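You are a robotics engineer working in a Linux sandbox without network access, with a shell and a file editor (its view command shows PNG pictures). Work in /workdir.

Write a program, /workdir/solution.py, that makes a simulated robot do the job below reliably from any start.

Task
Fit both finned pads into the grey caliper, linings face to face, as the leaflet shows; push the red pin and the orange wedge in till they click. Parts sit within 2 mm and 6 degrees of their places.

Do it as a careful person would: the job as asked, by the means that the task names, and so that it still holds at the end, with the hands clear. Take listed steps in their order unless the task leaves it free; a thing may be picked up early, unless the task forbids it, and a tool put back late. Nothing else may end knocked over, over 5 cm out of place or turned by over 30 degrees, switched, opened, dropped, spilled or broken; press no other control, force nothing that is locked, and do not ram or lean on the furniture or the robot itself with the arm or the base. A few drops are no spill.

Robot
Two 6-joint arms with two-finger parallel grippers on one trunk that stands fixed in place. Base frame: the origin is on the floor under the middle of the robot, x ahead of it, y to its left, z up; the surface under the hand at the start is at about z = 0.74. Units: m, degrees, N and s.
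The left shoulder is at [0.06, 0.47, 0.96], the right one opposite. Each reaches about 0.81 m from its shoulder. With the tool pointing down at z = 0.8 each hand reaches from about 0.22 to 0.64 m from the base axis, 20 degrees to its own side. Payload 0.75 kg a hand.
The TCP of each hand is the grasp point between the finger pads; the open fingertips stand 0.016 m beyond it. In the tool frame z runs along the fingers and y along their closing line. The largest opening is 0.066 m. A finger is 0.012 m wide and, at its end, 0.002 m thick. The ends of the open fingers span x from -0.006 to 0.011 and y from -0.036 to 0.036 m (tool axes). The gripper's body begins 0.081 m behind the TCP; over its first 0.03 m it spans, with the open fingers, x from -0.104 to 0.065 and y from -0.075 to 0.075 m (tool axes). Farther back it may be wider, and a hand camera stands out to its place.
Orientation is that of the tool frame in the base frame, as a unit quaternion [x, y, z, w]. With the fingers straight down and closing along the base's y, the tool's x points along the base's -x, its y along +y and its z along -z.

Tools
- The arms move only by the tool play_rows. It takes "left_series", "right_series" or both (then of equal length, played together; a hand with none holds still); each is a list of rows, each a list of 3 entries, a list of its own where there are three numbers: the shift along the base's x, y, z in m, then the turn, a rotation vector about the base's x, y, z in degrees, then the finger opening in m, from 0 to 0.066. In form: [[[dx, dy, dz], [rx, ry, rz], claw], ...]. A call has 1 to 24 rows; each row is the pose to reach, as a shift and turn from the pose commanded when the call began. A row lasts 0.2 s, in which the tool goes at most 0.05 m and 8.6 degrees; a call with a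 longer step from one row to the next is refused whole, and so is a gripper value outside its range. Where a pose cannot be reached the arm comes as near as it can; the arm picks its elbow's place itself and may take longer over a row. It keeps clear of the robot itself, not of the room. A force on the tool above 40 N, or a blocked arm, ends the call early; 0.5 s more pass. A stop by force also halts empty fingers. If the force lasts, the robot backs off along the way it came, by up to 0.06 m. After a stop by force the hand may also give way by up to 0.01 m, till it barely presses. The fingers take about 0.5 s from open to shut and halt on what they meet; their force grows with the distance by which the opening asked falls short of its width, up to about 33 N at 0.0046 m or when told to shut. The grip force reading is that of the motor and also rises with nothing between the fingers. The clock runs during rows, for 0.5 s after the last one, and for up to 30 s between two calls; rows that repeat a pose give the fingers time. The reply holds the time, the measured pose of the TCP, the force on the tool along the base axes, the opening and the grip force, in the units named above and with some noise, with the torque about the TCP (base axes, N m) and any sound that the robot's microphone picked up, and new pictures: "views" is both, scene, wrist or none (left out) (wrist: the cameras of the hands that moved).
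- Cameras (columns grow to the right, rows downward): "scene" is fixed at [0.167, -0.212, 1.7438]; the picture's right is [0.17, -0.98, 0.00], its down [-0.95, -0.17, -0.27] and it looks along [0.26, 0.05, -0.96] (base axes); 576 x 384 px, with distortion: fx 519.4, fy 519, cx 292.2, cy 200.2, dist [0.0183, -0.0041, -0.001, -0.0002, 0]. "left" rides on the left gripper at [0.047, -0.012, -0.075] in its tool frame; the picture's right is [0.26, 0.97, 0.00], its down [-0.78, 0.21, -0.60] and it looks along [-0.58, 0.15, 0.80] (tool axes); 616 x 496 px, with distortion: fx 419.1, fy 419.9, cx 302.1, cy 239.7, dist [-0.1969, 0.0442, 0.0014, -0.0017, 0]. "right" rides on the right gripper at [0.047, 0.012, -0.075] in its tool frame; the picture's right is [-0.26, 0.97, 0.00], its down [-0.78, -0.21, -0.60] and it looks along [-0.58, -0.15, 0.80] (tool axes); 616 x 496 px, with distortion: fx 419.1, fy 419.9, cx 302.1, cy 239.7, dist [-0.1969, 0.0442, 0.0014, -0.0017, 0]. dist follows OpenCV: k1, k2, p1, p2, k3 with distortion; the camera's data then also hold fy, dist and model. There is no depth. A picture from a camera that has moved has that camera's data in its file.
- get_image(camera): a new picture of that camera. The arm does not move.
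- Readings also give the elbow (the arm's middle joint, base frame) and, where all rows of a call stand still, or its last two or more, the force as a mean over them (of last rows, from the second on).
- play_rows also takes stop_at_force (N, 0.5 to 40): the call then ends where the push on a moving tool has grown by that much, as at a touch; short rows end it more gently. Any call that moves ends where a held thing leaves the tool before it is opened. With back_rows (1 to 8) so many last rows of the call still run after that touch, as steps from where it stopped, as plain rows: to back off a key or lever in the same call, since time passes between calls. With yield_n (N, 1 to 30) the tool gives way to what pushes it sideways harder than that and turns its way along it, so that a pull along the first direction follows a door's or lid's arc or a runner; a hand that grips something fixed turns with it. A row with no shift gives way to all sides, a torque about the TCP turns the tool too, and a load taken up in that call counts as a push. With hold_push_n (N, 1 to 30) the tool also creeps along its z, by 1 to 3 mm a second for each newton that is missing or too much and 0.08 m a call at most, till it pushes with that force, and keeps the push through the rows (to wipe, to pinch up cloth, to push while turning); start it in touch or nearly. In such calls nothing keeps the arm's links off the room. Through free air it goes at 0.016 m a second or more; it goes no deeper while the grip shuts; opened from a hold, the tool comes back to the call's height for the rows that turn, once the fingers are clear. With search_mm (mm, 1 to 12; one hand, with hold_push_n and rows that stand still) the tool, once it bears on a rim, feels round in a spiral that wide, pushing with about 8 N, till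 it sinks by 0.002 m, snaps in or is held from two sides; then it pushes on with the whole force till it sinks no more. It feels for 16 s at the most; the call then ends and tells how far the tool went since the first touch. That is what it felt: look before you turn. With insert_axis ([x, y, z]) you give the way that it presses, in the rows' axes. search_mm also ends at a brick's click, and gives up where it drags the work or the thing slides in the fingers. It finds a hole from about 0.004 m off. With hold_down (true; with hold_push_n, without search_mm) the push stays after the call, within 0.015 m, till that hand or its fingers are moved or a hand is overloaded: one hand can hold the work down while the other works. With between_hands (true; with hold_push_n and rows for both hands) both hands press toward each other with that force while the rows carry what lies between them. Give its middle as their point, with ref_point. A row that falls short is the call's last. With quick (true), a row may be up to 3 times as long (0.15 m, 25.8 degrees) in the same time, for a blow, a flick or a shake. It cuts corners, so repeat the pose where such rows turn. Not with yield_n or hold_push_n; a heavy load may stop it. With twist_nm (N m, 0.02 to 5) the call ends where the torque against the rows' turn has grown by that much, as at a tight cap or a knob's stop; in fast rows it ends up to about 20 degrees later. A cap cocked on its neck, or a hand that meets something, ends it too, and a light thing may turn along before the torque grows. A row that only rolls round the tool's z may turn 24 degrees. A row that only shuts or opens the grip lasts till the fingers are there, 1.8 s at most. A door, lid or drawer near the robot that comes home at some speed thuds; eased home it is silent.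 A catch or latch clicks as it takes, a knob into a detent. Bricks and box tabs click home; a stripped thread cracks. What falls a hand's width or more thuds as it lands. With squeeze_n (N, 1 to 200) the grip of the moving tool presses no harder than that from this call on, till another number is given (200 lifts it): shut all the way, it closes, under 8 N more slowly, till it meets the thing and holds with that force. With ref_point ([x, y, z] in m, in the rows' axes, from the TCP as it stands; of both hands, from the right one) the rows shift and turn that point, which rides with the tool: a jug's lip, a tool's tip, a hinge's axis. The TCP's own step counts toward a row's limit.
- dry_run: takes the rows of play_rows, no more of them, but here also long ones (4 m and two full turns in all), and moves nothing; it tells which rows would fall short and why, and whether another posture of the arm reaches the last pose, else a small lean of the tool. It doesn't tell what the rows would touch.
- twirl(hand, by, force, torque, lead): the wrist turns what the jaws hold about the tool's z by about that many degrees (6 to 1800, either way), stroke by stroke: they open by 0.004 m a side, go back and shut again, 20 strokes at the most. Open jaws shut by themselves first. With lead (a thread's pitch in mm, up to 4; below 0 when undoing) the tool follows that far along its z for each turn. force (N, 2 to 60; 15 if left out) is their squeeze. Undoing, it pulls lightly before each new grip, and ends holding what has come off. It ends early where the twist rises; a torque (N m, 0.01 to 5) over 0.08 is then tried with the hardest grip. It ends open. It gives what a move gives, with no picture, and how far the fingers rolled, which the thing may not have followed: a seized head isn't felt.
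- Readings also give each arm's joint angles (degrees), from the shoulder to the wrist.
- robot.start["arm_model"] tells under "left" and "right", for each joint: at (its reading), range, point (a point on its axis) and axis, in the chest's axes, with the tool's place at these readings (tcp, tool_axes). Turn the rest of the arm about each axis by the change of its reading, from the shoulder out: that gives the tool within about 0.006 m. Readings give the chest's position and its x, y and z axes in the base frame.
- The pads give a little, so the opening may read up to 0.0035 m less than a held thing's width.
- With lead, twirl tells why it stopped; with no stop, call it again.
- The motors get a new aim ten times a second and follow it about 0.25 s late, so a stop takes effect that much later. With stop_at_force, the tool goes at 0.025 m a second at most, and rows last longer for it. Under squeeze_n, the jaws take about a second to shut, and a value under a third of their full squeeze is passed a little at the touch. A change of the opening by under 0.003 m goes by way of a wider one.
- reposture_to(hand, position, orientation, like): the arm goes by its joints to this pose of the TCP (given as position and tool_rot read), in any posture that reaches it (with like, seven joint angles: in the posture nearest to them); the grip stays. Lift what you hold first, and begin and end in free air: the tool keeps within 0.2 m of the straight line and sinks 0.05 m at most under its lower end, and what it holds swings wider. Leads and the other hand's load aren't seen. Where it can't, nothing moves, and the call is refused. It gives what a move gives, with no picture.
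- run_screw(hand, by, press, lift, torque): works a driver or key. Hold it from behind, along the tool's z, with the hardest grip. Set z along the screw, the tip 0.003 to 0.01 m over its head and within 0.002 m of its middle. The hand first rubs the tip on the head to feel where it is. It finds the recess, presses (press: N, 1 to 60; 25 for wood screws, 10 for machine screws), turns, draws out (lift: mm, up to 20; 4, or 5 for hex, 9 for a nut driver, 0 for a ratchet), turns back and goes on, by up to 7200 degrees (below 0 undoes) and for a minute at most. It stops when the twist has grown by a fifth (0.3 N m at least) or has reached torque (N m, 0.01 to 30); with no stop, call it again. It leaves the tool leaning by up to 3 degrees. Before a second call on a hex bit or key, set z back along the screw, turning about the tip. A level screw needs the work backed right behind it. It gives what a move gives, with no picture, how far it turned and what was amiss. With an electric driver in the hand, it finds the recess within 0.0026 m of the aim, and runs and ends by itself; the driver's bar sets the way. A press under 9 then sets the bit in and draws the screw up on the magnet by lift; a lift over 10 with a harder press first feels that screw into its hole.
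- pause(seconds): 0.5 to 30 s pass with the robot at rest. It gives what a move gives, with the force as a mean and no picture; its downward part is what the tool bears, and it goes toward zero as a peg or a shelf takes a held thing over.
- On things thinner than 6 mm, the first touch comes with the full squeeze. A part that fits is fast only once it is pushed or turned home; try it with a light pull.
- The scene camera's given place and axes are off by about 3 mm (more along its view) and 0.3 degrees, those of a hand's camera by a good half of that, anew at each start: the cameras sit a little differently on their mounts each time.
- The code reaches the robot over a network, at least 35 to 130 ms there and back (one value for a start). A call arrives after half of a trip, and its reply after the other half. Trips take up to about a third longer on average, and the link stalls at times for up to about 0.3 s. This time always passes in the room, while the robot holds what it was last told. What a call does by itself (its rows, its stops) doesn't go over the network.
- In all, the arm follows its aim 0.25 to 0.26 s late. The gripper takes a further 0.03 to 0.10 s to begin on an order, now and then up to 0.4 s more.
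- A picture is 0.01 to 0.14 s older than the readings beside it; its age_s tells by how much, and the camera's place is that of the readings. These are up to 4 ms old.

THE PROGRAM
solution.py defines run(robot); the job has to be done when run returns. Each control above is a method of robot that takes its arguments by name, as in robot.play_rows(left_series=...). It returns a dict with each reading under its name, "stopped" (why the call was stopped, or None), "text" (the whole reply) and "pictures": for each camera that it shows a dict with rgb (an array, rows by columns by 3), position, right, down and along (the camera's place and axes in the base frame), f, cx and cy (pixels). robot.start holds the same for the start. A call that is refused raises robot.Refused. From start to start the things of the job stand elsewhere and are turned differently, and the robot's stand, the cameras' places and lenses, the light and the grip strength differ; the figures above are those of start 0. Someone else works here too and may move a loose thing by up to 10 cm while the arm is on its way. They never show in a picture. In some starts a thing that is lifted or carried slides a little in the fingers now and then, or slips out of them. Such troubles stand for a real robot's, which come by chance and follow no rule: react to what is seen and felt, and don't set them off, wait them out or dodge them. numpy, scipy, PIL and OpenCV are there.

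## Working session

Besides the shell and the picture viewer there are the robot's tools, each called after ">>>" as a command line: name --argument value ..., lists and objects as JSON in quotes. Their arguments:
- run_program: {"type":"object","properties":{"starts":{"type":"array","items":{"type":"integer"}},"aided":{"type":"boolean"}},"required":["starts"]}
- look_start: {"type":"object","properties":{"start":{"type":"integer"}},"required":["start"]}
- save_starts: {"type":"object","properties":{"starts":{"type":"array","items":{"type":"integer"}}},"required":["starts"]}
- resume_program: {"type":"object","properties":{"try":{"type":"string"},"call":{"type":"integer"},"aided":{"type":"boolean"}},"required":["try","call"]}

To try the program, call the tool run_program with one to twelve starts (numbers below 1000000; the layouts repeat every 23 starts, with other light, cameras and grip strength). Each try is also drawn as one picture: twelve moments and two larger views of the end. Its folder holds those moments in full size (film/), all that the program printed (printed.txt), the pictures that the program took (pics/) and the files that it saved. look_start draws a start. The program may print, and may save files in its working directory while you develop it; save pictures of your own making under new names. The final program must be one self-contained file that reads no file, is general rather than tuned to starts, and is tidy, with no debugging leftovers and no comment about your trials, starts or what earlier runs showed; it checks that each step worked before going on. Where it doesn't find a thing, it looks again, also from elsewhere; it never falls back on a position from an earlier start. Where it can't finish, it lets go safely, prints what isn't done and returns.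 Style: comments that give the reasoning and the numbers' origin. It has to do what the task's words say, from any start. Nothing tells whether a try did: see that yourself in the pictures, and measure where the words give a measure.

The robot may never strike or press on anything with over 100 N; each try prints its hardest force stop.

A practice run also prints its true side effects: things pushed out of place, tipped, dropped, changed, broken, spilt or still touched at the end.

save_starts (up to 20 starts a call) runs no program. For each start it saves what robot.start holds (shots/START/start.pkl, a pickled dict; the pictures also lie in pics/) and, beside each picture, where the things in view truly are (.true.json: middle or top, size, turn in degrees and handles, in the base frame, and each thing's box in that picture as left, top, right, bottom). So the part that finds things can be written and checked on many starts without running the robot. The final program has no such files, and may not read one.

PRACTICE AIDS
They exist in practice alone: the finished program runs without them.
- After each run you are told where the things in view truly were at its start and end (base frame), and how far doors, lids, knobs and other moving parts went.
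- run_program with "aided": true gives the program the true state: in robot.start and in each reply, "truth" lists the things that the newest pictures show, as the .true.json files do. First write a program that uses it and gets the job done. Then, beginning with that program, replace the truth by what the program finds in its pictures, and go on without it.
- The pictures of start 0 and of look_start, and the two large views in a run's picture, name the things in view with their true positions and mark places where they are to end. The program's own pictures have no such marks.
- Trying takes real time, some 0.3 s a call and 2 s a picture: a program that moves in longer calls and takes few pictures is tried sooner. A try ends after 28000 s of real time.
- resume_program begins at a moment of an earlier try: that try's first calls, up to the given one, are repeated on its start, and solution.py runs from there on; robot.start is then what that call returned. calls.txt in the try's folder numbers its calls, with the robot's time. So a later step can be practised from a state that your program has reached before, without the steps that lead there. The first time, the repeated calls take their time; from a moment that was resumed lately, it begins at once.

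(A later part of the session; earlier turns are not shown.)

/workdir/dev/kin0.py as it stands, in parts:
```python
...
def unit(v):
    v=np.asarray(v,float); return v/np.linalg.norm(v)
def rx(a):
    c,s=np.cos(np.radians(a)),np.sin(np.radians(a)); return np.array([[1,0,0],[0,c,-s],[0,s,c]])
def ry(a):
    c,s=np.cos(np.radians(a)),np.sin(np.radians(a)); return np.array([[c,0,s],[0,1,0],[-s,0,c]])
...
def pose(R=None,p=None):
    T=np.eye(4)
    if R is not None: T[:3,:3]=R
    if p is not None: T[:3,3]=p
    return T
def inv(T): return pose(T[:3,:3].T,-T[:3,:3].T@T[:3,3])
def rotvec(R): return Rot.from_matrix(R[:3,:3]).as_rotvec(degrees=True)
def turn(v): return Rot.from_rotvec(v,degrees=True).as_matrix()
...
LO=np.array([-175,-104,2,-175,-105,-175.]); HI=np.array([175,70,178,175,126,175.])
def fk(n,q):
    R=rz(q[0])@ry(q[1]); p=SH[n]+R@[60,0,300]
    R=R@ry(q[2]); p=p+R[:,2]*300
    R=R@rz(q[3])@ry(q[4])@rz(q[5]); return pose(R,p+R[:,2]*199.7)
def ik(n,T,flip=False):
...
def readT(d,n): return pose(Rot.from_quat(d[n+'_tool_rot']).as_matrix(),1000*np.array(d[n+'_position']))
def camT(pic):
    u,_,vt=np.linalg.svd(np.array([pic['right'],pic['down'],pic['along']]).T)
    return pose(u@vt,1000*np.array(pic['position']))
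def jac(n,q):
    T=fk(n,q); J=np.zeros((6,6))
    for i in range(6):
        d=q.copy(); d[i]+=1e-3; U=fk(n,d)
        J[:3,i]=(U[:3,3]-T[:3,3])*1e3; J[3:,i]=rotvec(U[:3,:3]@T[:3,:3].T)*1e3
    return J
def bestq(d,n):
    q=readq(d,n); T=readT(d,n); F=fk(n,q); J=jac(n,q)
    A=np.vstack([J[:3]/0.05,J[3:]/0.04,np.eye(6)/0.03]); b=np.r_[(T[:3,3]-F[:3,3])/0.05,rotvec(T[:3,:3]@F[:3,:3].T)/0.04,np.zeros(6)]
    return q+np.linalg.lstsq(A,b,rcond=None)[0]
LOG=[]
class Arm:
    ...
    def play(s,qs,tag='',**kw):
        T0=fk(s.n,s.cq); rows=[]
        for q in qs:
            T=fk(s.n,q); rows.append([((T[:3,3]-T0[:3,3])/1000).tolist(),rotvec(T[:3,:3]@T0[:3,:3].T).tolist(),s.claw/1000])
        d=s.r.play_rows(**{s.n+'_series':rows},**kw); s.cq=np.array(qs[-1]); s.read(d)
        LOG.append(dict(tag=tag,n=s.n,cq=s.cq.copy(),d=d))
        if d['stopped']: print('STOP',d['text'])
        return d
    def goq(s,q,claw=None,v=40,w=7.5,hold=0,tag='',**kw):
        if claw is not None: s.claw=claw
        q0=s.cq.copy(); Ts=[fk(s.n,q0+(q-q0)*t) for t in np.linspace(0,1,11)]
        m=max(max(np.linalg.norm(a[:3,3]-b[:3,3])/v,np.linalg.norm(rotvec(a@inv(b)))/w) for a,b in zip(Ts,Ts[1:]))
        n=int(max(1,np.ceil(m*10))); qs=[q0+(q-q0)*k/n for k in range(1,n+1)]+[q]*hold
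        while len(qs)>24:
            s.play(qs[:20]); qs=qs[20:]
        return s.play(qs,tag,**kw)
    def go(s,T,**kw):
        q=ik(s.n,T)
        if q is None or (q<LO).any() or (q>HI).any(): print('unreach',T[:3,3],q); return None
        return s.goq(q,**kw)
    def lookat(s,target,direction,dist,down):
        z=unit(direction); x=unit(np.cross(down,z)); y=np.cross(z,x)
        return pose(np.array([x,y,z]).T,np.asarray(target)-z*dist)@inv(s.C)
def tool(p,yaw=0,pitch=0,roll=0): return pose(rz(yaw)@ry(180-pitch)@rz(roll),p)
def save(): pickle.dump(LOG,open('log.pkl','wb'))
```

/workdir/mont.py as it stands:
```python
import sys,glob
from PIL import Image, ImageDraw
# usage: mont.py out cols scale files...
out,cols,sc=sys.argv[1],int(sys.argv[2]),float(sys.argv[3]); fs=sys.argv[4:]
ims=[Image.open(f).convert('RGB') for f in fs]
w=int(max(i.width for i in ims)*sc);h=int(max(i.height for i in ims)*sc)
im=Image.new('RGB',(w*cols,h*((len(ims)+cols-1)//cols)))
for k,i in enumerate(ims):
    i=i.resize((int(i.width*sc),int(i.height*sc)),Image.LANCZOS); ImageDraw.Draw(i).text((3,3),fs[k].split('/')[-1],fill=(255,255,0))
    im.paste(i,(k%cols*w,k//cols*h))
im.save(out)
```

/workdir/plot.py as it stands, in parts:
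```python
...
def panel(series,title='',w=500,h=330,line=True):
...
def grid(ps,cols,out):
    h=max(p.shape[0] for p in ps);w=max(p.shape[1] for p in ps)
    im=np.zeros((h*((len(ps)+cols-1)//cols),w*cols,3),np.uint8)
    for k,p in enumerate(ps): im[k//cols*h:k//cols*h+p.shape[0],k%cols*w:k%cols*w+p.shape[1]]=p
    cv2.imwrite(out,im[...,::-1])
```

View /workdir/v/a.png

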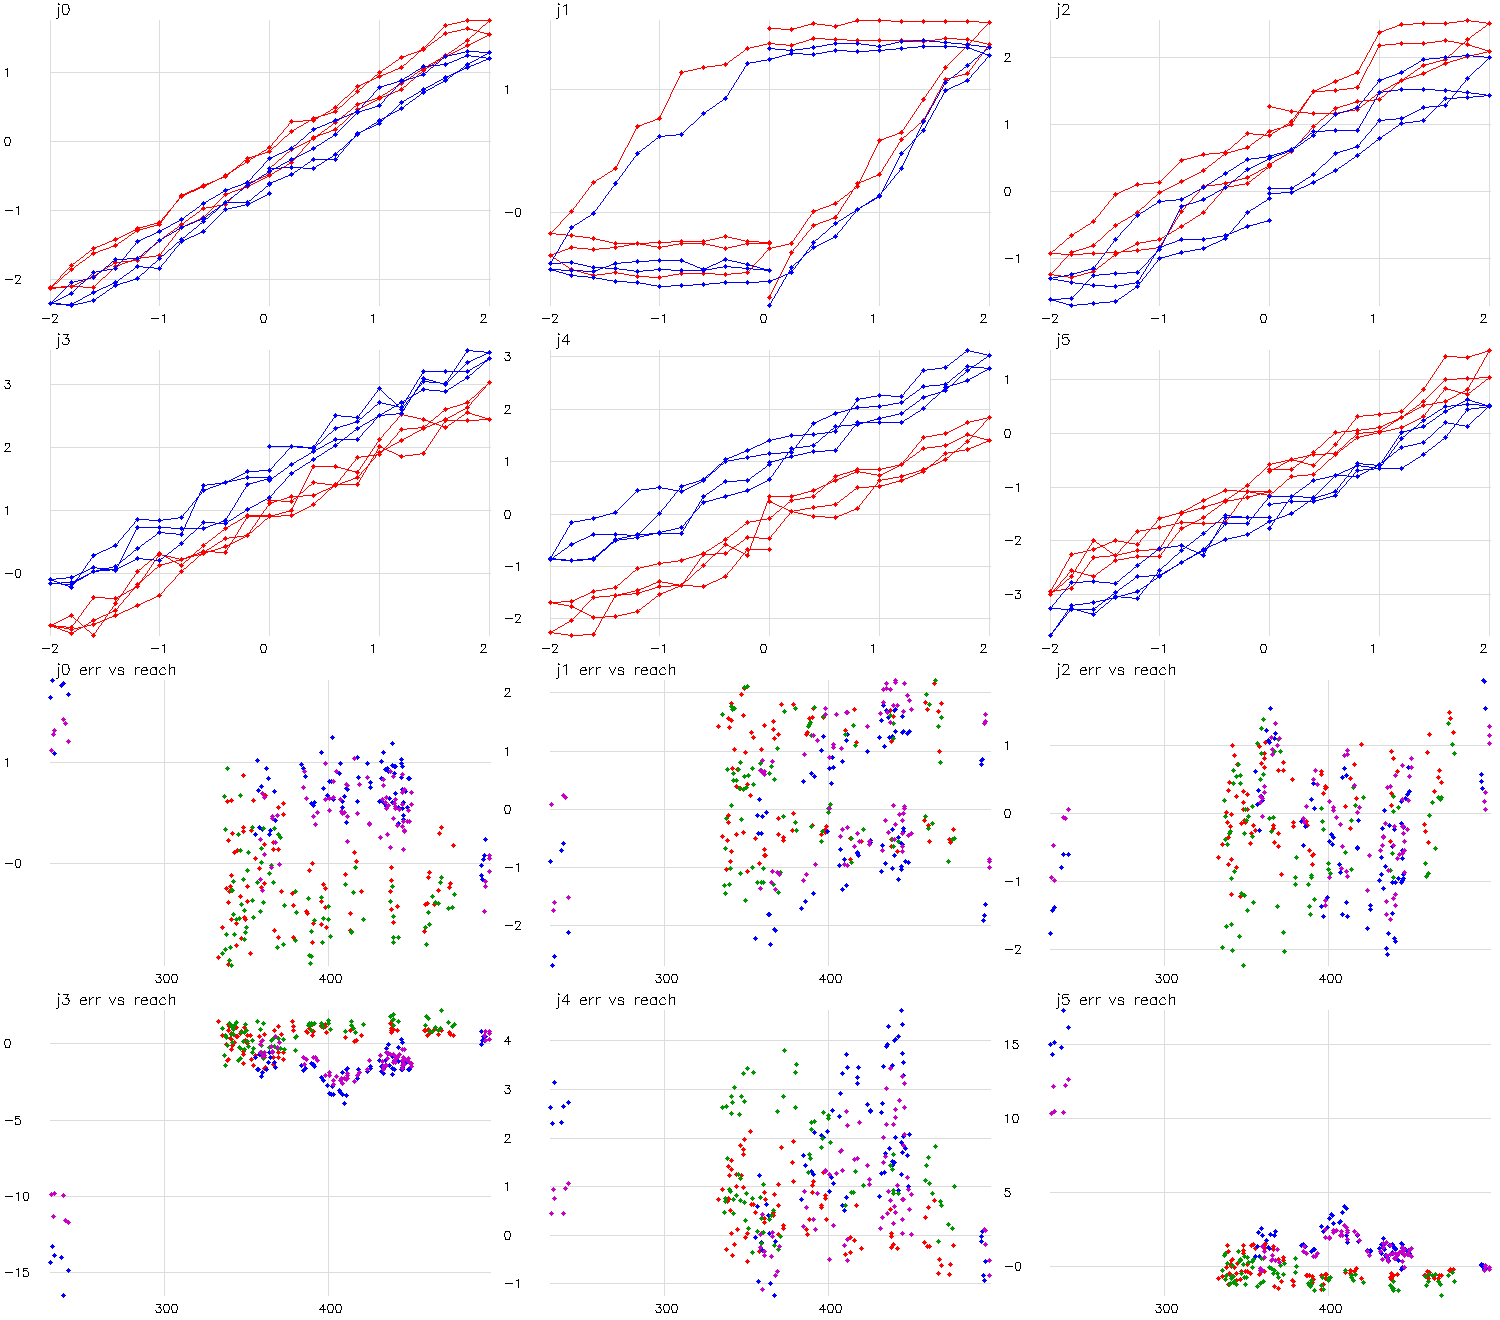

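```bash
cd /workdir; python3 - <<'E'
import sys; sys.path.insert(0,'dev')
from kin0 import *
from plot import *
np.set_printoptions(precision=2,suppress=True,linewidth=150)
ps=[]
Ls=[pickle.load(open(f'runs/006_start{s}/log.pkl','rb')) for s in (0,1)]
for L in Ls:
  for n in ('right','left'):
    r=[e for e in L if e.get('n')==n]
    E=np.array([np.r_[readT(e['d'],n)[:3,3]-fk(n,e['cq'])[:3,3],rotvec(readT(e['d'],n)[:3,:3]@fk(n,e['cq'])[:3,:3].T)] for e in r])
    t=np.arange(len(E))
    ps.append(panel([(t,E[:,k]) for k in range(3)],n+' pos',w=800,h=260)); ps.append(panel([(t,E[:,k+3]) for k in range(3)],n+' rot',w=800,h=260))
grid(ps,2,'v/a.png')
L=Ls[0]; p=None
for e in L[4:50]:
    T=readT(e['d'],'right'); C=fk('right',e['cq'])
    if p is not None: print(e['d']['t'],(C-pc)[:3,3],(T-p)[:3,3],bestq(e['d'],'right')-pq,e['d']['right_wrist_force'])
    p=T;pc=C;pq=bestq(e['d'],'right')
print(set(l.split(':')[0] for L in Ls for e in L for l in e['d']['text'].split('\n')))
E
```

```text
8.3 [0. 0. 0.] [ 0.5  1.1 -0.4] [ 0.05  0.15 -0.14  0.05 -0.14 -0.06] [-11.0, -9.8, 0.8]
9.2 [-3.05  0.48 -3.05] [-1.2  2.2 -2.5] [ 0.29  0.36 -0.07  0.03 -0.19  0.21] [-10.3, -9.0, 0.9]
10.1 [-3.07  0.45 -3.02] [-1.4  1.1 -1.8] [ 0.15  0.23 -0.03  0.18  0.08  0.1 ] [-6.5, -5.0, 1.6]
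10.9 [-3.08  0.42 -3.  ] [-2.   2.  -0.5] [ 0.23  0.07 -0.01  0.31  0.06  0.02] [1.3, 0.8, 4.0]
11.7 [-3.1   0.39 -2.97] [-3.   0.7 -3. ] [0.27 0.27 0.06 0.   0.32 0.38] [0.6, -0.6, 4.1]
12.8 [-3.11  0.36 -2.95] [-2.7  0.7 -1.9] [0.1  0.08 0.27 0.6  0.01 0.03] [2.9, 1.4, 5.4]
13.6 [-3.12  0.34 -2.92] [-2.4 -0.1 -3.6] [ 0.21  0.29  0.17 -0.14  0.12  0.27] [1.4, -1.2, 2.7]
14.4 [-3.14  0.31 -2.9 ] [-2.9  0.1 -2.7] [0.21 0.15 0.22 0.04 0.16 0.21] [2.7, 0.8, 4.7]
15.2 [-3.15  0.28 -2.87] [-3.6  0.9 -3.4] [0.18 0.34 0.09 0.52 0.34 0.08] [2.9, 1.3, 4.3]
16.1 [-3.16  0.25 -2.84] [-2.9  0.  -2.1] [0.22 0.05 0.3  0.   0.08 0.22] [2.4, 0.9, 4.9]
16.9 [-3.17  0.23 -2.82] [-3.6  0.4 -3.4] [0.3  0.24 0.24 0.02 0.17 0.74] [-0.6, -0.2, 3.6]
17.7 [ 3.17 -0.23  2.82] [-0.8 -0.3 -0.7] [ 0.    0.04  0.05  0.1   0.13 -0.14] [-5.9, -4.2, 0.8]
18.6 [ 3.16 -0.25  2.84] [ 1.7 -0.3  0.3] [-0.08  0.01 -0.06 -0.23 -0.22  0.02] [-3.6, -2.1, 1.9]
19.4 [ 3.15 -0.28  2.87] [ 1.9 -1.7  0.3] [-0.34 -0.03  0.01  0.12 -0.05 -0.62] [-2.7, -2.8, -0.3]
20.2 [ 3.14 -0.31  2.9 ] [ 2.5 -0.9  0.3] [-0.28  0.01 -0.01  0.07 -0.31 -0.4 ] [-7.2, -4.8, -2.6]
21.0 [ 3.12 -0.34  2.92] [ 2.1 -0.9  0.5] [-0.12  0.01 -0.12 -0.39 -0.1  -0.06] [-4.7, -3.1, -3.6]
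21.9 [ 3.11 -0.36  2.95] [4.3 0.4 3.1] [-0.14 -0.   -0.61 -0.52 -0.   -0.04] [-6.9, -6.1, -5.4]
22.7 [ 3.1  -0.39  2.97] [ 2.7 -1.   0.8] [-0.31  0.01 -0.13  0.09 -0.13 -0.51] [-4.8, -3.0, -3.6]
23.5 [ 3.08 -0.42  3.  ] [2.8 0.1 1.1] [-0.19  0.01 -0.15  0.01 -0.37 -0.39] [1.1, 1.3, -4.2]
24.3 [ 3.07 -0.45  3.02] [3.5 0.4 3. ] [-0.02 -0.06 -0.48 -0.7  -0.08  0.1 ] [-4.7, -3.0, -5.9]
25.4 [ 3.05 -0.48  3.05] [ 3.8 -1.5  0.7] [-0.37  0.02 -0.11 -0.09 -0.34 -0.09] [1.1, 2.3, -6.4]
26.2 [ 3.03 -0.5   3.08] [ 2.5 -0.2  1.8] [-0.2  -0.04 -0.23  0.02 -0.09 -0.38] [-2.9, -1.7, -7.2]
27.0 [ 3.02 -0.53  3.1 ] [ 2.9 -0.7  1.9] [-0.2  -0.13 -0.09 -0.21 -0.32 -0.29] [3.6, 3.6, -5.7]
27.8 [ 3.   -0.56  3.13] [ 3.1 -0.2  1.8] [-0.15 -0.02 -0.25 -0.28 -0.26 -0.13] [2.8, 1.9, -5.7]
28.6 [ 2.98 -0.59  3.15] [ 2.5 -0.7  1.3] [-0.15 -0.04 -0.16 -0.31 -0.14 -0.11] [1.5, 1.6, -7.0]
29.5 [ 2.96 -0.61  3.18] [ 3.2 -1.1  4.5] [-0.38 -0.38 -0.18  0.19 -0.06 -0.68] [-0.8, 1.1, -6.9]
30.4 [ 2.95 -0.64  3.2 ] [2.5 0.1 2.3] [-0.08 -0.07 -0.29 -0.28 -0.1  -0.02] [-0.5, -0.6, -7.6]
31.3 [ 2.93 -0.67  3.22] [ 3.8 -0.6  4.4] [-0.16 -0.34 -0.2  -0.51 -0.35 -0.09] [1.9, 2.7, -6.9]
32.1 [ 2.91 -0.7   3.25] [ 3.  -0.7  2.7] [-0.13 -0.12 -0.29 -0.51 -0.08  0.27] [1.6, 1.7, -7.4]
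32.9 [ 2.89 -0.73  3.27] [ 2.2 -0.2  3.1] [-0.25 -0.23 -0.11  0.31 -0.2  -0.66] [-2.4, 0.5, -7.1]
33.7 [ 2.87 -0.75  3.3 ] [ 3.6 -1.2  3.6] [-0.31 -0.18 -0.33 -0.15 -0.02 -0.34] [-1.1, 0.1, -8.2]
34.7 [-2.87  0.75 -3.3 ] [0.4 0.2 0.5] [ 0.   -0.02 -0.05 -0.04 -0.07  0.45] [6.9, 5.9, -3.5]
35.5 [-2.89  0.73 -3.27] [-0.3  1.   0.1] [-0.01 -0.02  0.09  0.48 -0.22 -0.12] [13.1, 11.4, -0.9]
36.4 [-2.91  0.7  -3.25] [-2.9  1.1 -1.2] [ 0.3  -0.05  0.26 -0.03  0.03  0.3 ] [11.2, 7.7, -1.8]
37.2 [-2.93  0.67 -3.22] [-1.9  0.5 -1.1] [0.12 0.   0.16 0.19 0.09 0.07] [10.3, 6.7, -1.1]
38.1 [-2.95  0.64 -3.2 ] [-2.1  0.6 -0.3] [ 0.05 -0.03  0.07  0.51  0.32  0.  ] [7.0, 5.0, -0.7]
38.9 [-2.96  0.61 -3.18] [-3.6  1.6 -1.7] [ 0.4   0.03  0.19 -0.07  0.18  0.53] [7.9, 5.3, 0.7]
39.7 [-2.98  0.59 -3.15] [-3.5 -0.6 -1.9] [ 0.14 -0.    0.21  0.09  0.59  0.2 ] [2.9, 2.1, 0.2]
40.5 [-3.    0.56 -3.13] [-3.7  1.2 -1.8] [ 0.34 -0.04  0.37  0.11  0.01  0.3 ] [7.2, 4.6, 3.4]
41.4 [-3.02  0.53 -3.1 ] [-2.1  0.3 -1. ] [0.12 0.04 0.07 0.17 0.3  0.07] [1.4, -0.9, 1.8]
42.2 [-3.03  0.5  -3.08] [-2.3  0.8 -1.3] [ 0.16  0.    0.24  0.3  -0.01  0.11] [4.7, 2.3, 3.8]
43.0 [0. 0. 0.] [-0.2 -0.1 -0.3] [-0.    0.01  0.03  0.03  0.   -0.  ] [2.5, 2.8, 4.1]
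43.8 [-2.14 -0.05  0.29] [-3.4 -0.4 -1.7] [ 0.19  0.01  0.19 -0.02  0.51  0.01] [0.6, -1.4, 1.5]
44.7 [-2.13 -0.07  0.29] [-2.7  0.  -2.7] [ 0.37  0.04  0.38 -0.58 -0.1   0.02] [7.9, 5.1, 3.6]
45.5 [-2.12 -0.09  0.29] [-1.8 -0.1 -1.1] [ 0.12 -0.04  0.26  0.03 -0.   -0.19] [7.9, 5.6, 2.0]
{'left_wrist_force', 'right_finger_force', 'right_joint angles', 'left_torque', 'chest position', 'right_torque', 'right_wrist_force', 'left_tool_rot', 'left_mean force', 'chest axes', 'right_position', 'right_tool_rot', 'left_position', 'right_width', 't', 'left_joint angles', 'left_finger_force', 'left_width', "left joints allow a turn about the tool's z of", 'left_elbow', 'right_elbow', 'right_mean force', "right joints allow a turn about the tool's z of"}
```

View /workdir/v/a.png

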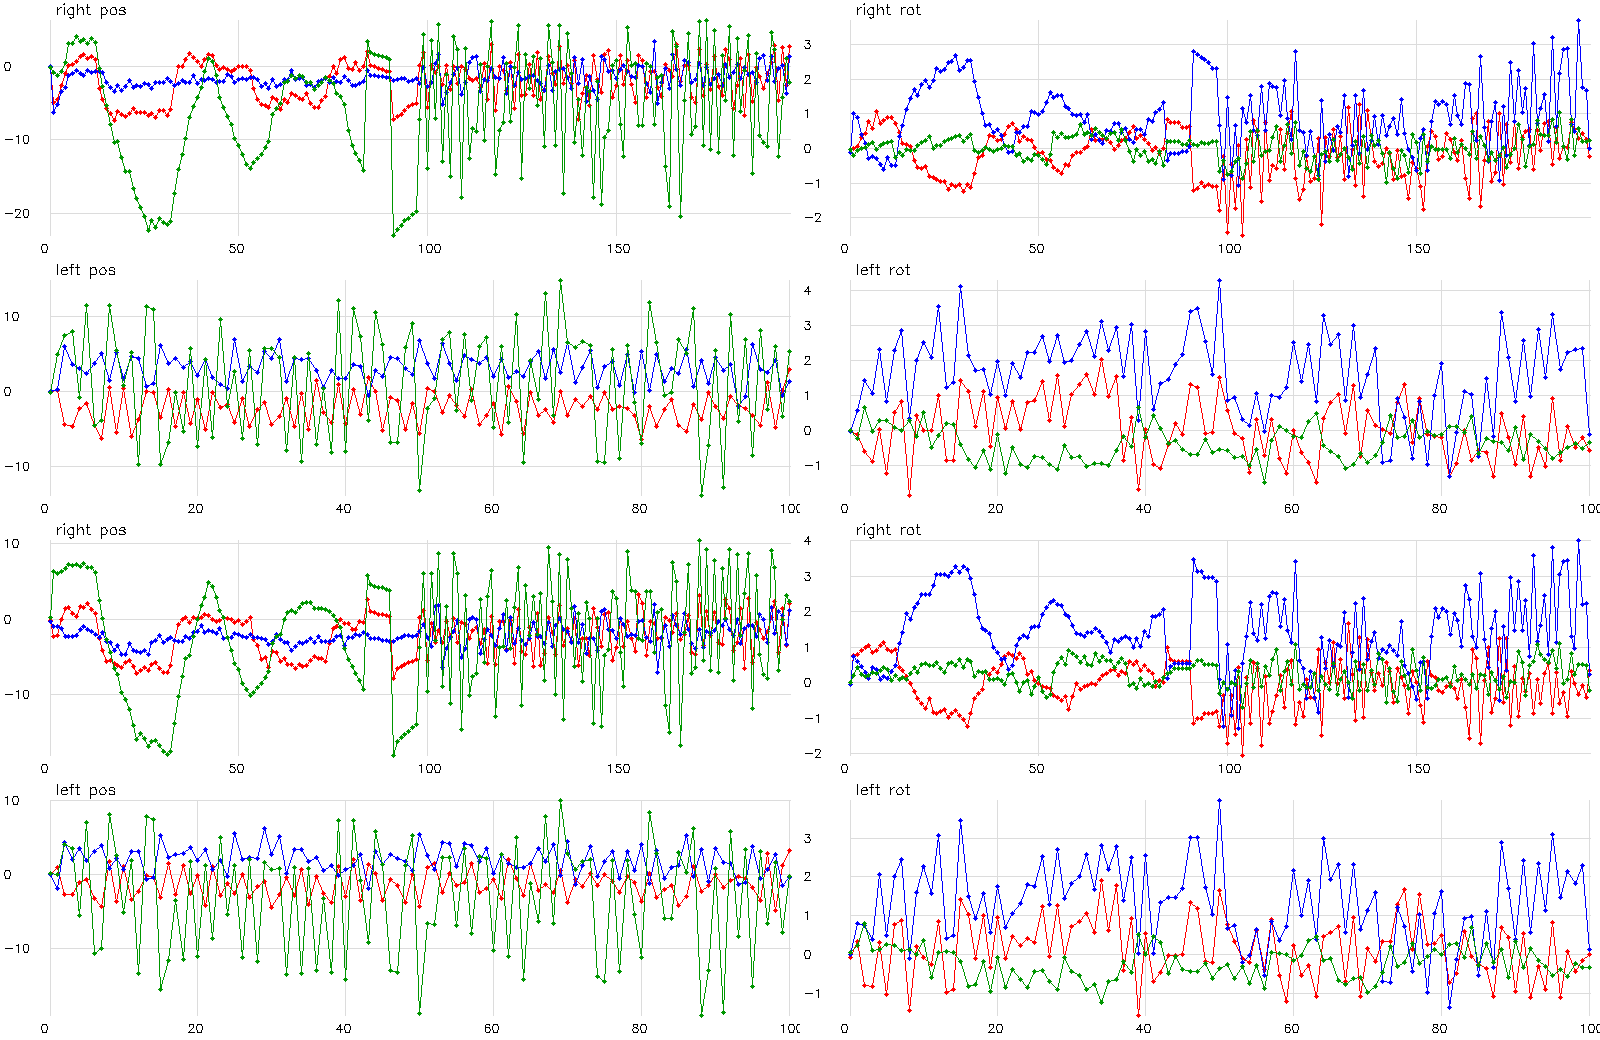

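```bash
cd /workdir; python3 - <<'E'
import sys; sys.path.insert(0,'dev')
from kin0 import *
from plot import *
from scipy.optimize import least_squares
np.set_printoptions(precision=2,suppress=True,linewidth=150)
ps=[]
Ls=[pickle.load(open(f'runs/006_start{s}/log.pkl','rb')) for s in (0,1)]
def tau(d,n):
    q=bestq(d,n); J=jac(n,q); return (J[:3]*57.3/1000).T@d[n+'_wrist_force']+J[3:].T@d[n+'_torque']
S=[[] for _ in range(6)];S2=[[] for _ in range(6)]
for L in Ls:
  for n in ('right','left'):
    r=[e for e in L if e.get('n')==n and e['tag'] in('ramp','pm','hold') and e['cq'][4]>30]
    T0=fk(n,bestq(L[0]['d'],n)); dR=T0[:3,:3].T@ry(180)
    Q=np.array([bestq(e['d'],n) for e in r]); TA=np.array([tau(e['d'],n) for e in r]); Cs=[fk(n,e['cq']) for e in r]
    def cmd(x): return np.array([ik(n,pose(C[:3,:3]@dR,C[:3,3]+x)) for C in Cs])
    def res(x):
        return ((cmd(x[:3])-Q)+TA/x[3:9]).ravel()
    o=least_squares(res,[0,0,0,3,3,2,.5,.5,.3]); print(n,o.x,res(o.x).reshape(-1,6).std(0),res(o.x).reshape(-1,6).mean(0), T0[:3,3]+o.x[:3],tau(L[0]['d'],n))
    D=cmd(o.x[:3])-Q; m=np.array([e['tag']=='ramp' for e in r])
    for j in range(6):
        S[j].append((D[:,j],-TA[:,j]))
        if m.any(): S2[j].append((Q[m,j]-Q[m,j].mean(),D[m,j]))
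grid([panel(S[j],f'j{j} tau vs cmd-q',line=False,h=280) for j in range(6)]+[panel(S2[j],f'j{j} cmd-q vs q',h=280) for j in range(6)],3,'v/a.png')
E
```

```text
right [ 1.22  0.1   1.5   6.89  2.74  9.4  16.92 25.24  0.78] [0.2  0.72 0.28 0.22 0.37 0.24] [-0.05 -0.45 -0.37 -0.12 -0.38  0.01] [ 379.58 -392.77 1064.81] [ 0.04  0.15  0.1   0.03  0.01 -0.02]
left [      2.64       3.75       8.33       7.42       3.5        8.31 2597084.11 9782516.09       1.93] [0.2  1.02 0.41 0.37 0.59 0.34] [ 0.29 -0.46 -0.43  0.5  -0.4  -0.13] [ 293.25    6.58 1063.03] [-0.2  -0.16  0.19 -0.1   0.39  0.03]
right [ 2.29 -1.31  5.15  6.07  2.99  8.82  4.88 35.33  1.34] [0.21 0.71 0.3  0.32 0.39 0.32] [-0.19 -0.46 -0.4  -0.24 -0.5   0.07] [ 333.82 -126.09 1045.26] [-0.09  0.07  0.1  -0.07  0.04  0.01]
left [      2.69       1.66       3.75      30.26       2.36       8.69 3007239.02 9523203.44       2.94] [0.22 1.   0.3  0.39 0.45 0.38] [ 0.2  -0.39 -0.39  0.33 -0.35 -0.02] [ 324.03  151.6  1047.95] [ 0.05 -0.09 -0.18  0.03 -0.12  0.03]
```

View /workdir/v/a.png

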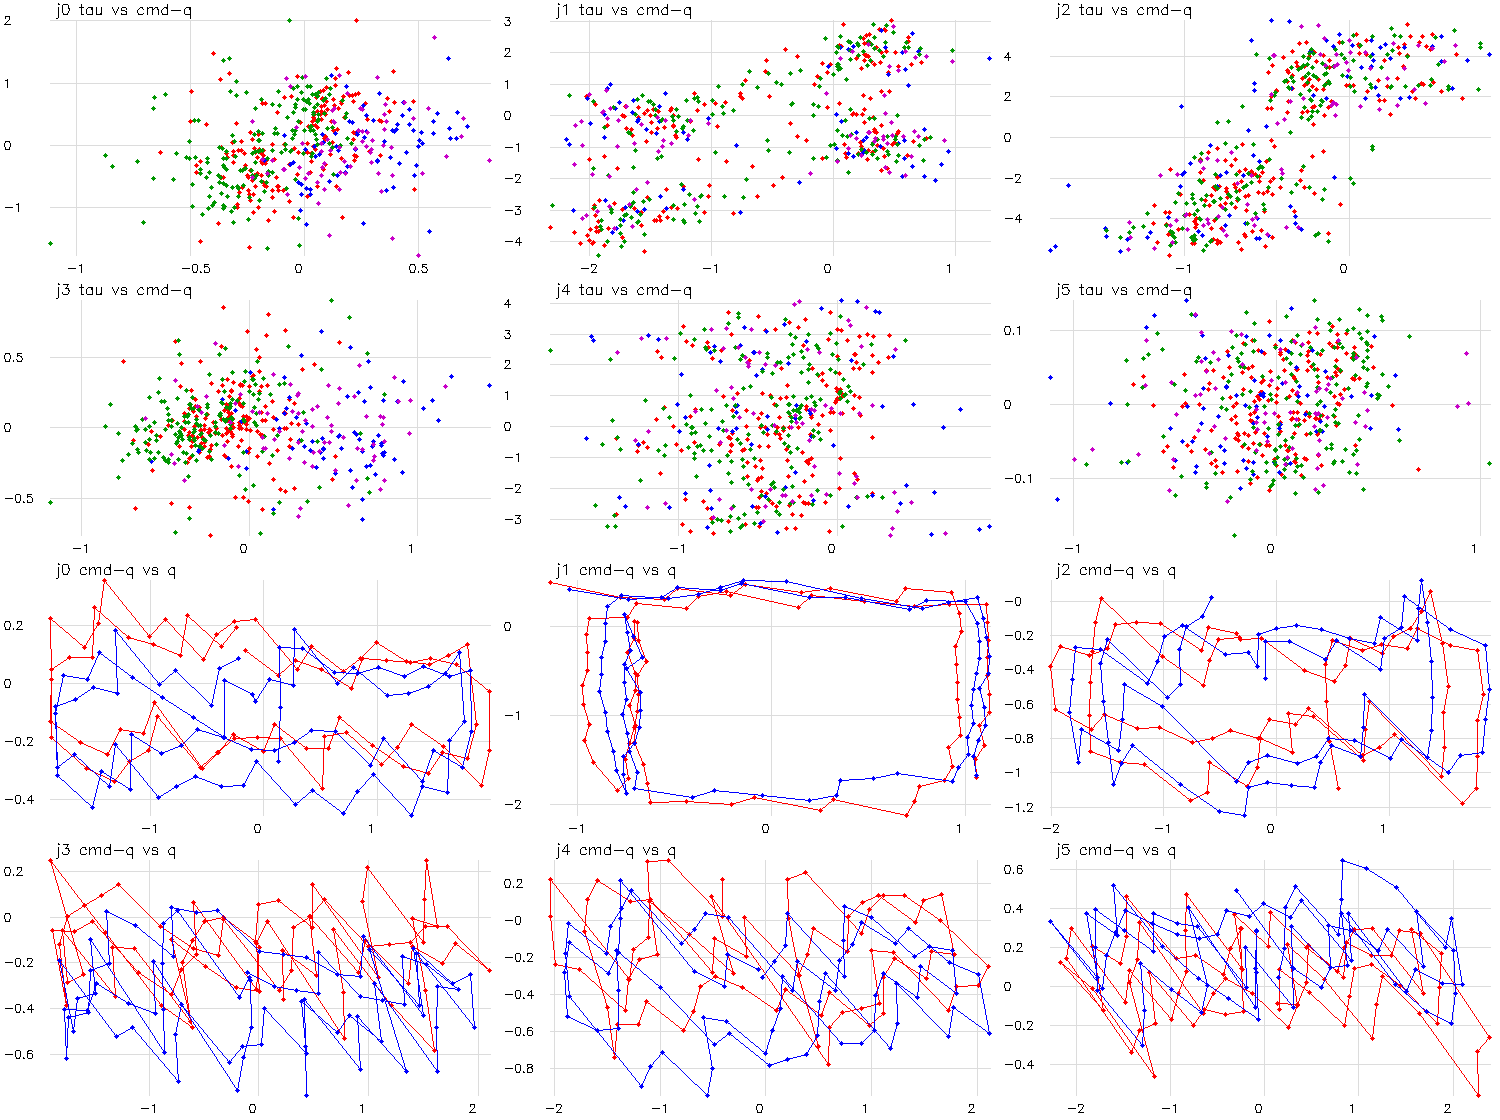

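```bash
cd /workdir; cat >> dev/kin0.py <<'E'
def KD(p): return np.array([[p['f'],0,p['cx']],[0,p['fy'],p['cy']],[0,0,1.]]),np.array(p['dist'],float)
def back(p,uv,z):
    K,D=KD(p); r=np.r_[cv2.undistortPoints(np.array([[uv]],float),K,D).ravel(),1]; T=camT(p); r=T[:3,:3]@r
    return T[:3,3]+r*(z-T[2,3])/r[2]
def snap(a,tag='',views='wrist'):
    d=a.play([a.cq],tag,views=views); return d
E
python3 - <<'E'
import sys; sys.path.insert(0,'dev')
from kin0 import *
p=pickle.load(open('shots/0/start.pkl','rb'))['pictures']['scene']
for uv,z in (((235,190),748),((260,193),748),((266,140),748),((247,148),830)): print(back(p,uv,z))
E
cat > dev/e3.py <<'E'
def clear(T):
    P=np.array([[x,y,z] for x,y,z in [(0,36,16),(0,-36,16),(0,40,-30),(0,-40,-30),(65,75,-81),(65,-75,-81),(-104,75,-81),(-104,-75,-81),(65,0,-70),(-104,0,-81)]])@T[:3,:3].T+T[:3,3]
    for p in P:
        if p[2]<775: return False
        if abs(p[0]-477)<60 and abs(p[1]+72)<40 and p[2]<850: return False
        if abs(p[0]-471)<40 and abs(p[1]+252)<30 and p[2]<830: return False
        if p[0]>540+(p[2]-740)*0.5: return False
    return True
def view(a,target,az,el,dist,tag,claw=66):
    d=-np.array([np.cos(np.radians(el))*np.cos(np.radians(az)),np.cos(np.radians(el))*np.sin(np.radians(az)),np.sin(np.radians(el))])
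    best=None
    for roll in range(0,360,15):
        dn=turn(d*roll)@unit(np.cross(d,[0.1,1,0.02]))
        T=a.lookat(target,d,dist,dn)
        T=T@a.C@pose(rx(8))@inv(a.C)
        q=ik(a.n,T)
        if q is None or (q<LO+3).any() or (q>HI-3).any() or q[4]<15 or q[2]<25 or not clear(T): continue
        c=np.abs(q-a.cq).sum()+200*T[2,2]
        if best is None or c<best[0]: best=(c,q,T)
    if best is None: print('skip',tag,az,el); return
    T=fk(a.n,a.cq); 
    if np.abs(best[1]-a.cq).max()>25:
        T[2,3]=max(T[2,3],900); a.go(T); U=best[2].copy(); U[2,3]=max(U[2,3],900)
        if a.go(U) is None: return
    a.goq(best[1]-[0,2.5,0,0,0,0]); a.goq(best[1],hold=2); snap(a,tag)
def run(robot):
    L=Arm(robot,'left'); R=Arm(robot,'right')
    LOG.append(dict(tag='start',d=robot.start))
    L.go(tool([300,300,1000]))
    R.go(tool([430,-130,900],60,20))
    q=R.cq.copy()
    for j,st in ((0,.03),(1,.05),(2,.05),(4,.08)):
      for hold in (1,4):
        for k in range(14):
            q[j]+=st; R.play([q.copy()]*hold,f'small{j}')
    R.go(tool([430,-130,920],60,20))
    cal=[477,-72,820]
    for az,el,di in [(-100,85,200),(-100,85,140),(-100,60,130),(-100,35,130),(-100,15,130),(-130,30,130),(-140,55,130),(-170,60,140),(-170,30,150),(-60,60,140),(-60,35,140),(150,70,140),(90,70,140),(0,70,140)]:
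        view(R,cal,az,el,di,'cal')
    for az,el,di in [(-100,85,125),(-146,50,130),(-56,50,130),(-146,25,130),(180,35,130)]:
        view(R,[412,-123,745],az,el,di,'padA')
    for az,el,di in [(-100,88,115),(-20,50,115),(160,45,115),(-110,35,115)]:
        view(R,[407,-224,766],az,el,di,'pin')
    for az,el,di in [(-100,88,140),(-109,45,130),(-109,20,130),(71,50,130),(160,40,130)]:
        view(R,[471,-252,782],az,el,di,'wedge')
    R.go(tool([430,-230,950],60,20)); R.go(tool([300,-330,1000]))
    for az,el,di in [(100,85,150),(100,50,150),(170,50,150)]:
        view(L,[350,-10,755],az,el,di,'board')
    for az,el,di in [(100,80,130),(90,45,130),(90,25,130)]:
        view(L,[401,-14,750],az,el,di,'padB')
    for az,el,di in [(100,70,140),(90,45,140),(90,20,140),(130,35,140),(160,50,150)]:
        view(L,cal,az,el,di,'cal')
    save()
E
cat dev/kin0.py dev/e3.py > solution.py
```

```text
[439.88720527 -47.4907814  748.        ]
[442.47865924 -97.89845254 748.        ]
[556.07506289 -88.41076493 748.        ]
[501.98163612 -66.49714564 830.        ]
```

>>> run_program --starts '[0]'

```text
start 0: the program ran to its end; ended at 320 s after 234 calls; force stops 2, the hardest at 49 N; side effects: none; picture: runs/007_start0/film.png
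truly, at the start (base frame, m): finned pad middle [0.412, -0.123, 0.743], turned -56.0 degrees; finned pad middle [0.401, -0.014, 0.749], turned 179.0 degrees; pad pin middle [0.407, -0.224, 0.766], turned -5.0 degrees; transport wedge middle [0.471, -0.252, 0.779], turned -109.0 degrees; address label middle [0.54, -0.44, 0.815], turned -90.0 degrees; chain box middle [0.375, -0.38, 0.754], turned -2.0 degrees; pad board middle [0.342, -0.01, 0.752], turned -91.0 degrees; cleat box middle [0.36, -0.46, 0.753], turned 3.0 degrees; sealant bottle middle [0.335, -0.535, 0.777], turned -90.0 degrees; rim tape roll middle [0.42, -0.535, 0.753], turned -90.0 degrees; label feeder middle [0.566, -0.44, 0.777], turned -90.0 degrees; pin board middle [0.439, -0.239, 0.754], turned -109.0 degrees; bar end stopper middle [0.4, 0.292, 0.768], turned -90.0 degrees; shipping carton left bottom flap middle [0.378, -0.685, 0.748], turned to 0.0 degrees (shut 90.0, open 0.0); shipping carton left wall middle [0.465, -0.685, 0.748], turned to 2.0 degrees (shut 90.0, open 0.0)
truly, at the end (base frame, m): finned pad middle [0.412, -0.123, 0.743], turned -56.0 degrees; finned pad middle [0.401, -0.014, 0.749], turned 179.0 degrees; pad pin middle [0.407, -0.224, 0.766], turned -5.0 degrees; transport wedge middle [0.471, -0.252, 0.779], turned -109.0 degrees; pad board middle [0.342, -0.01, 0.752], turned -91.0 degrees; pin board middle [0.439, -0.239, 0.754], turned -109.0 degrees; chain box middle [0.375, -0.38, 0.754], turned -2.0 degrees; brake leaflet middle [0.689, -0.052, 0.873], turned -95.0 degrees; cleat box middle [0.36, -0.46, 0.753], turned 3.0 degrees; sealant bottle middle [0.335, -0.535, 0.777], turned -90.0 degrees; address label middle [0.54, -0.44, 0.815], turned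 -90.0 degrees; bar end stopper middle [0.4, 0.292, 0.768], turned -90.0 degrees; rim tape roll middle [0.42, -0.535, 0.753], turned -90.0 degrees; label feeder middle [0.566, -0.44, 0.777], turned -90.0 degrees; lock collar middle [0.4, 0.353, 0.772], turned 2.0 degrees; shipping carton left bottom flap middle [0.378, -0.685, 0.748], turned to 0.0 degrees (shut 90.0, open 0.0)
truly, parts that move: shipping carton left bottom flap turns from 90 (shut) to 0 (open) degrees: 0 at the start, 0 to 0 on the way, 0 at the end; shipping carton left wall turns from 90 (shut) to 0 (open) degrees: 2 at the start, 2 to 2 on the way, 2 at the end
skip cal -100 15
skip padA -100 85
skip padA -146 50
skip padA -56 50
skip padA -146 25
skip padA 180 35
skip pin -100 88
skip pin -20 50
skip pin 160 45
skip pin -110 35
skip wedge -109 20
skip board 100 50
skip board 170 50
skip padB 90 45
skip padB 90 25
STOP t: 299.3
left_position: [0.4438, -0.02, 0.8208]
left_tool_rot: [0.936, 0.052, 0.348, -0.015]
left_wrist_force: [-2.8, 5.0, 0.6]
left_torque: [-0.26, -0.08, -0.32]
left_width: 0.0619
left_finger_force: 0.1
left_joint angles: [63.2, 56.1, 0.0, 54.5, -44.3, 60.8, -91.0]
left_elbow: [0.1867, 0.218, 1.078]
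right_position: [0.3015, -0.3313, 0.9976]
right_tool_rot: [0.002, 1.0, -0.003, 0.0]
right_wrist_force: [4.4, 4.6, 3.2]
right_torque: [-0.25, 0.26, 0.01]
right_width: 0.066
right_finger_force: 0.1
right_joint angles: [30.1, -13.6, 0.0, 116.8, -0.3, 77.1, 30.3]
right_elbow: [0.049, -0.4761, 1.266]
left joints allow a turn about the tool's z of: [80.0, -260.0]
chest position: [0.0001, -0.0, 0.9601]
chest axes: [[1.0, -0.0001, 0.0001], [0.0001, 1.0, -0.0002], [-0.0001, 0.0002, 1.0]]
stops so far: 1, the hardest at 49 N
stopped in row 4 (left hand): the force on the tool passed its limit at 49 N (the readings are from after the stop); the commanded pose is now the measured one
STOP t: 300.4
left_position: [0.4441, -0.0188, 0.8172]
left_tool_rot: [0.935, 0.058, 0.35, -0.022]
left_wrist_force: [-4.9, 8.6, 2.3]
left_mean force: [-17.89, 28.84, 15.27]
left_torque: [-0.51, -0.29, -0.42]
left_width: 0.0647
left_finger_force: 0.1
left_joint angles: [63.3, 57.1, 0.0, 53.5, -44.7, 61.9, -90.3]
left_elbow: [0.1879, 0.2161, 1.073]
right_position: [0.3014, -0.3313, 0.9974]
right_tool_rot: [0.002, 1.0, -0.003, -0.001]
right_wrist_force: [4.0, 3.2, 3.3]
right_mean force: [3.86, 2.65, 3.06]
right_torque: [-0.2, 0.24, -0.02]
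right_width: 0.066
right_finger_force: 0.1
right_joint angles: [30.1, -13.6, 0.0, 116.8, -0.2, 77.1, 30.3]
right_elbow: [0.049, -0.4761, 1.266]
left joints allow a turn about the tool's z of: [80.0, -260.0]
chest position: [-0.0001, 0.0001, 0.9601]
chest axes: [[1.0, 0.0, 0.0003], [0.0, 1.0, -0.0002], [-0.0003, 0.0002, 1.0]]
stops so far: 2, the hardest at 49 N
stopped in row 3 (left hand): the force on the tool passed its limit at 40 N (the readings are from after the stop); the commanded pose is now the measured one
unreach [472.80311044 -16.79005318 900.        ] None
```

```bash
cd /workdir; sed -i "s/print('STOP',d\['text'\])/print('STOP',d['text'].split('\\\\n')[-1])/" dev/kin0.py; python3 - <<'E'
import sys; sys.path.insert(0,'dev')
from kin0 import *
from plot import *
np.set_printoptions(precision=2,suppress=True,linewidth=150)
L=pickle.load(open(f'runs/007_start0/log.pkl','rb'))
r=[e for e in L if e['tag'].startswith('small')]
C=np.array([e['cq'] for e in r]); Q=np.array([bestq(e['d'],'right') for e in r]); t=np.arange(len(r))
P=np.array([readT(e['d'],'right')[:3,3] for e in r]); PC=np.array([fk('right',c)[:3,3] for c in C])
grid([panel([(t,C[:,j]-C[0,j]),(t,Q[:,j]-Q[0,j])],f'j{j}',h=280) for j in range(6)]+[panel([(t,PC[:,j]-PC[0,j]),(t,P[:,j]-P[0,j])],'xyz'[j],h=280) for j in range(3)],3,'v/a.png')
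E
python3 mont.py v/b.png 6 0.5 $(ls runs/007_start0/pics/*.png | grep -v 000_)
```

```text
(no output)
```

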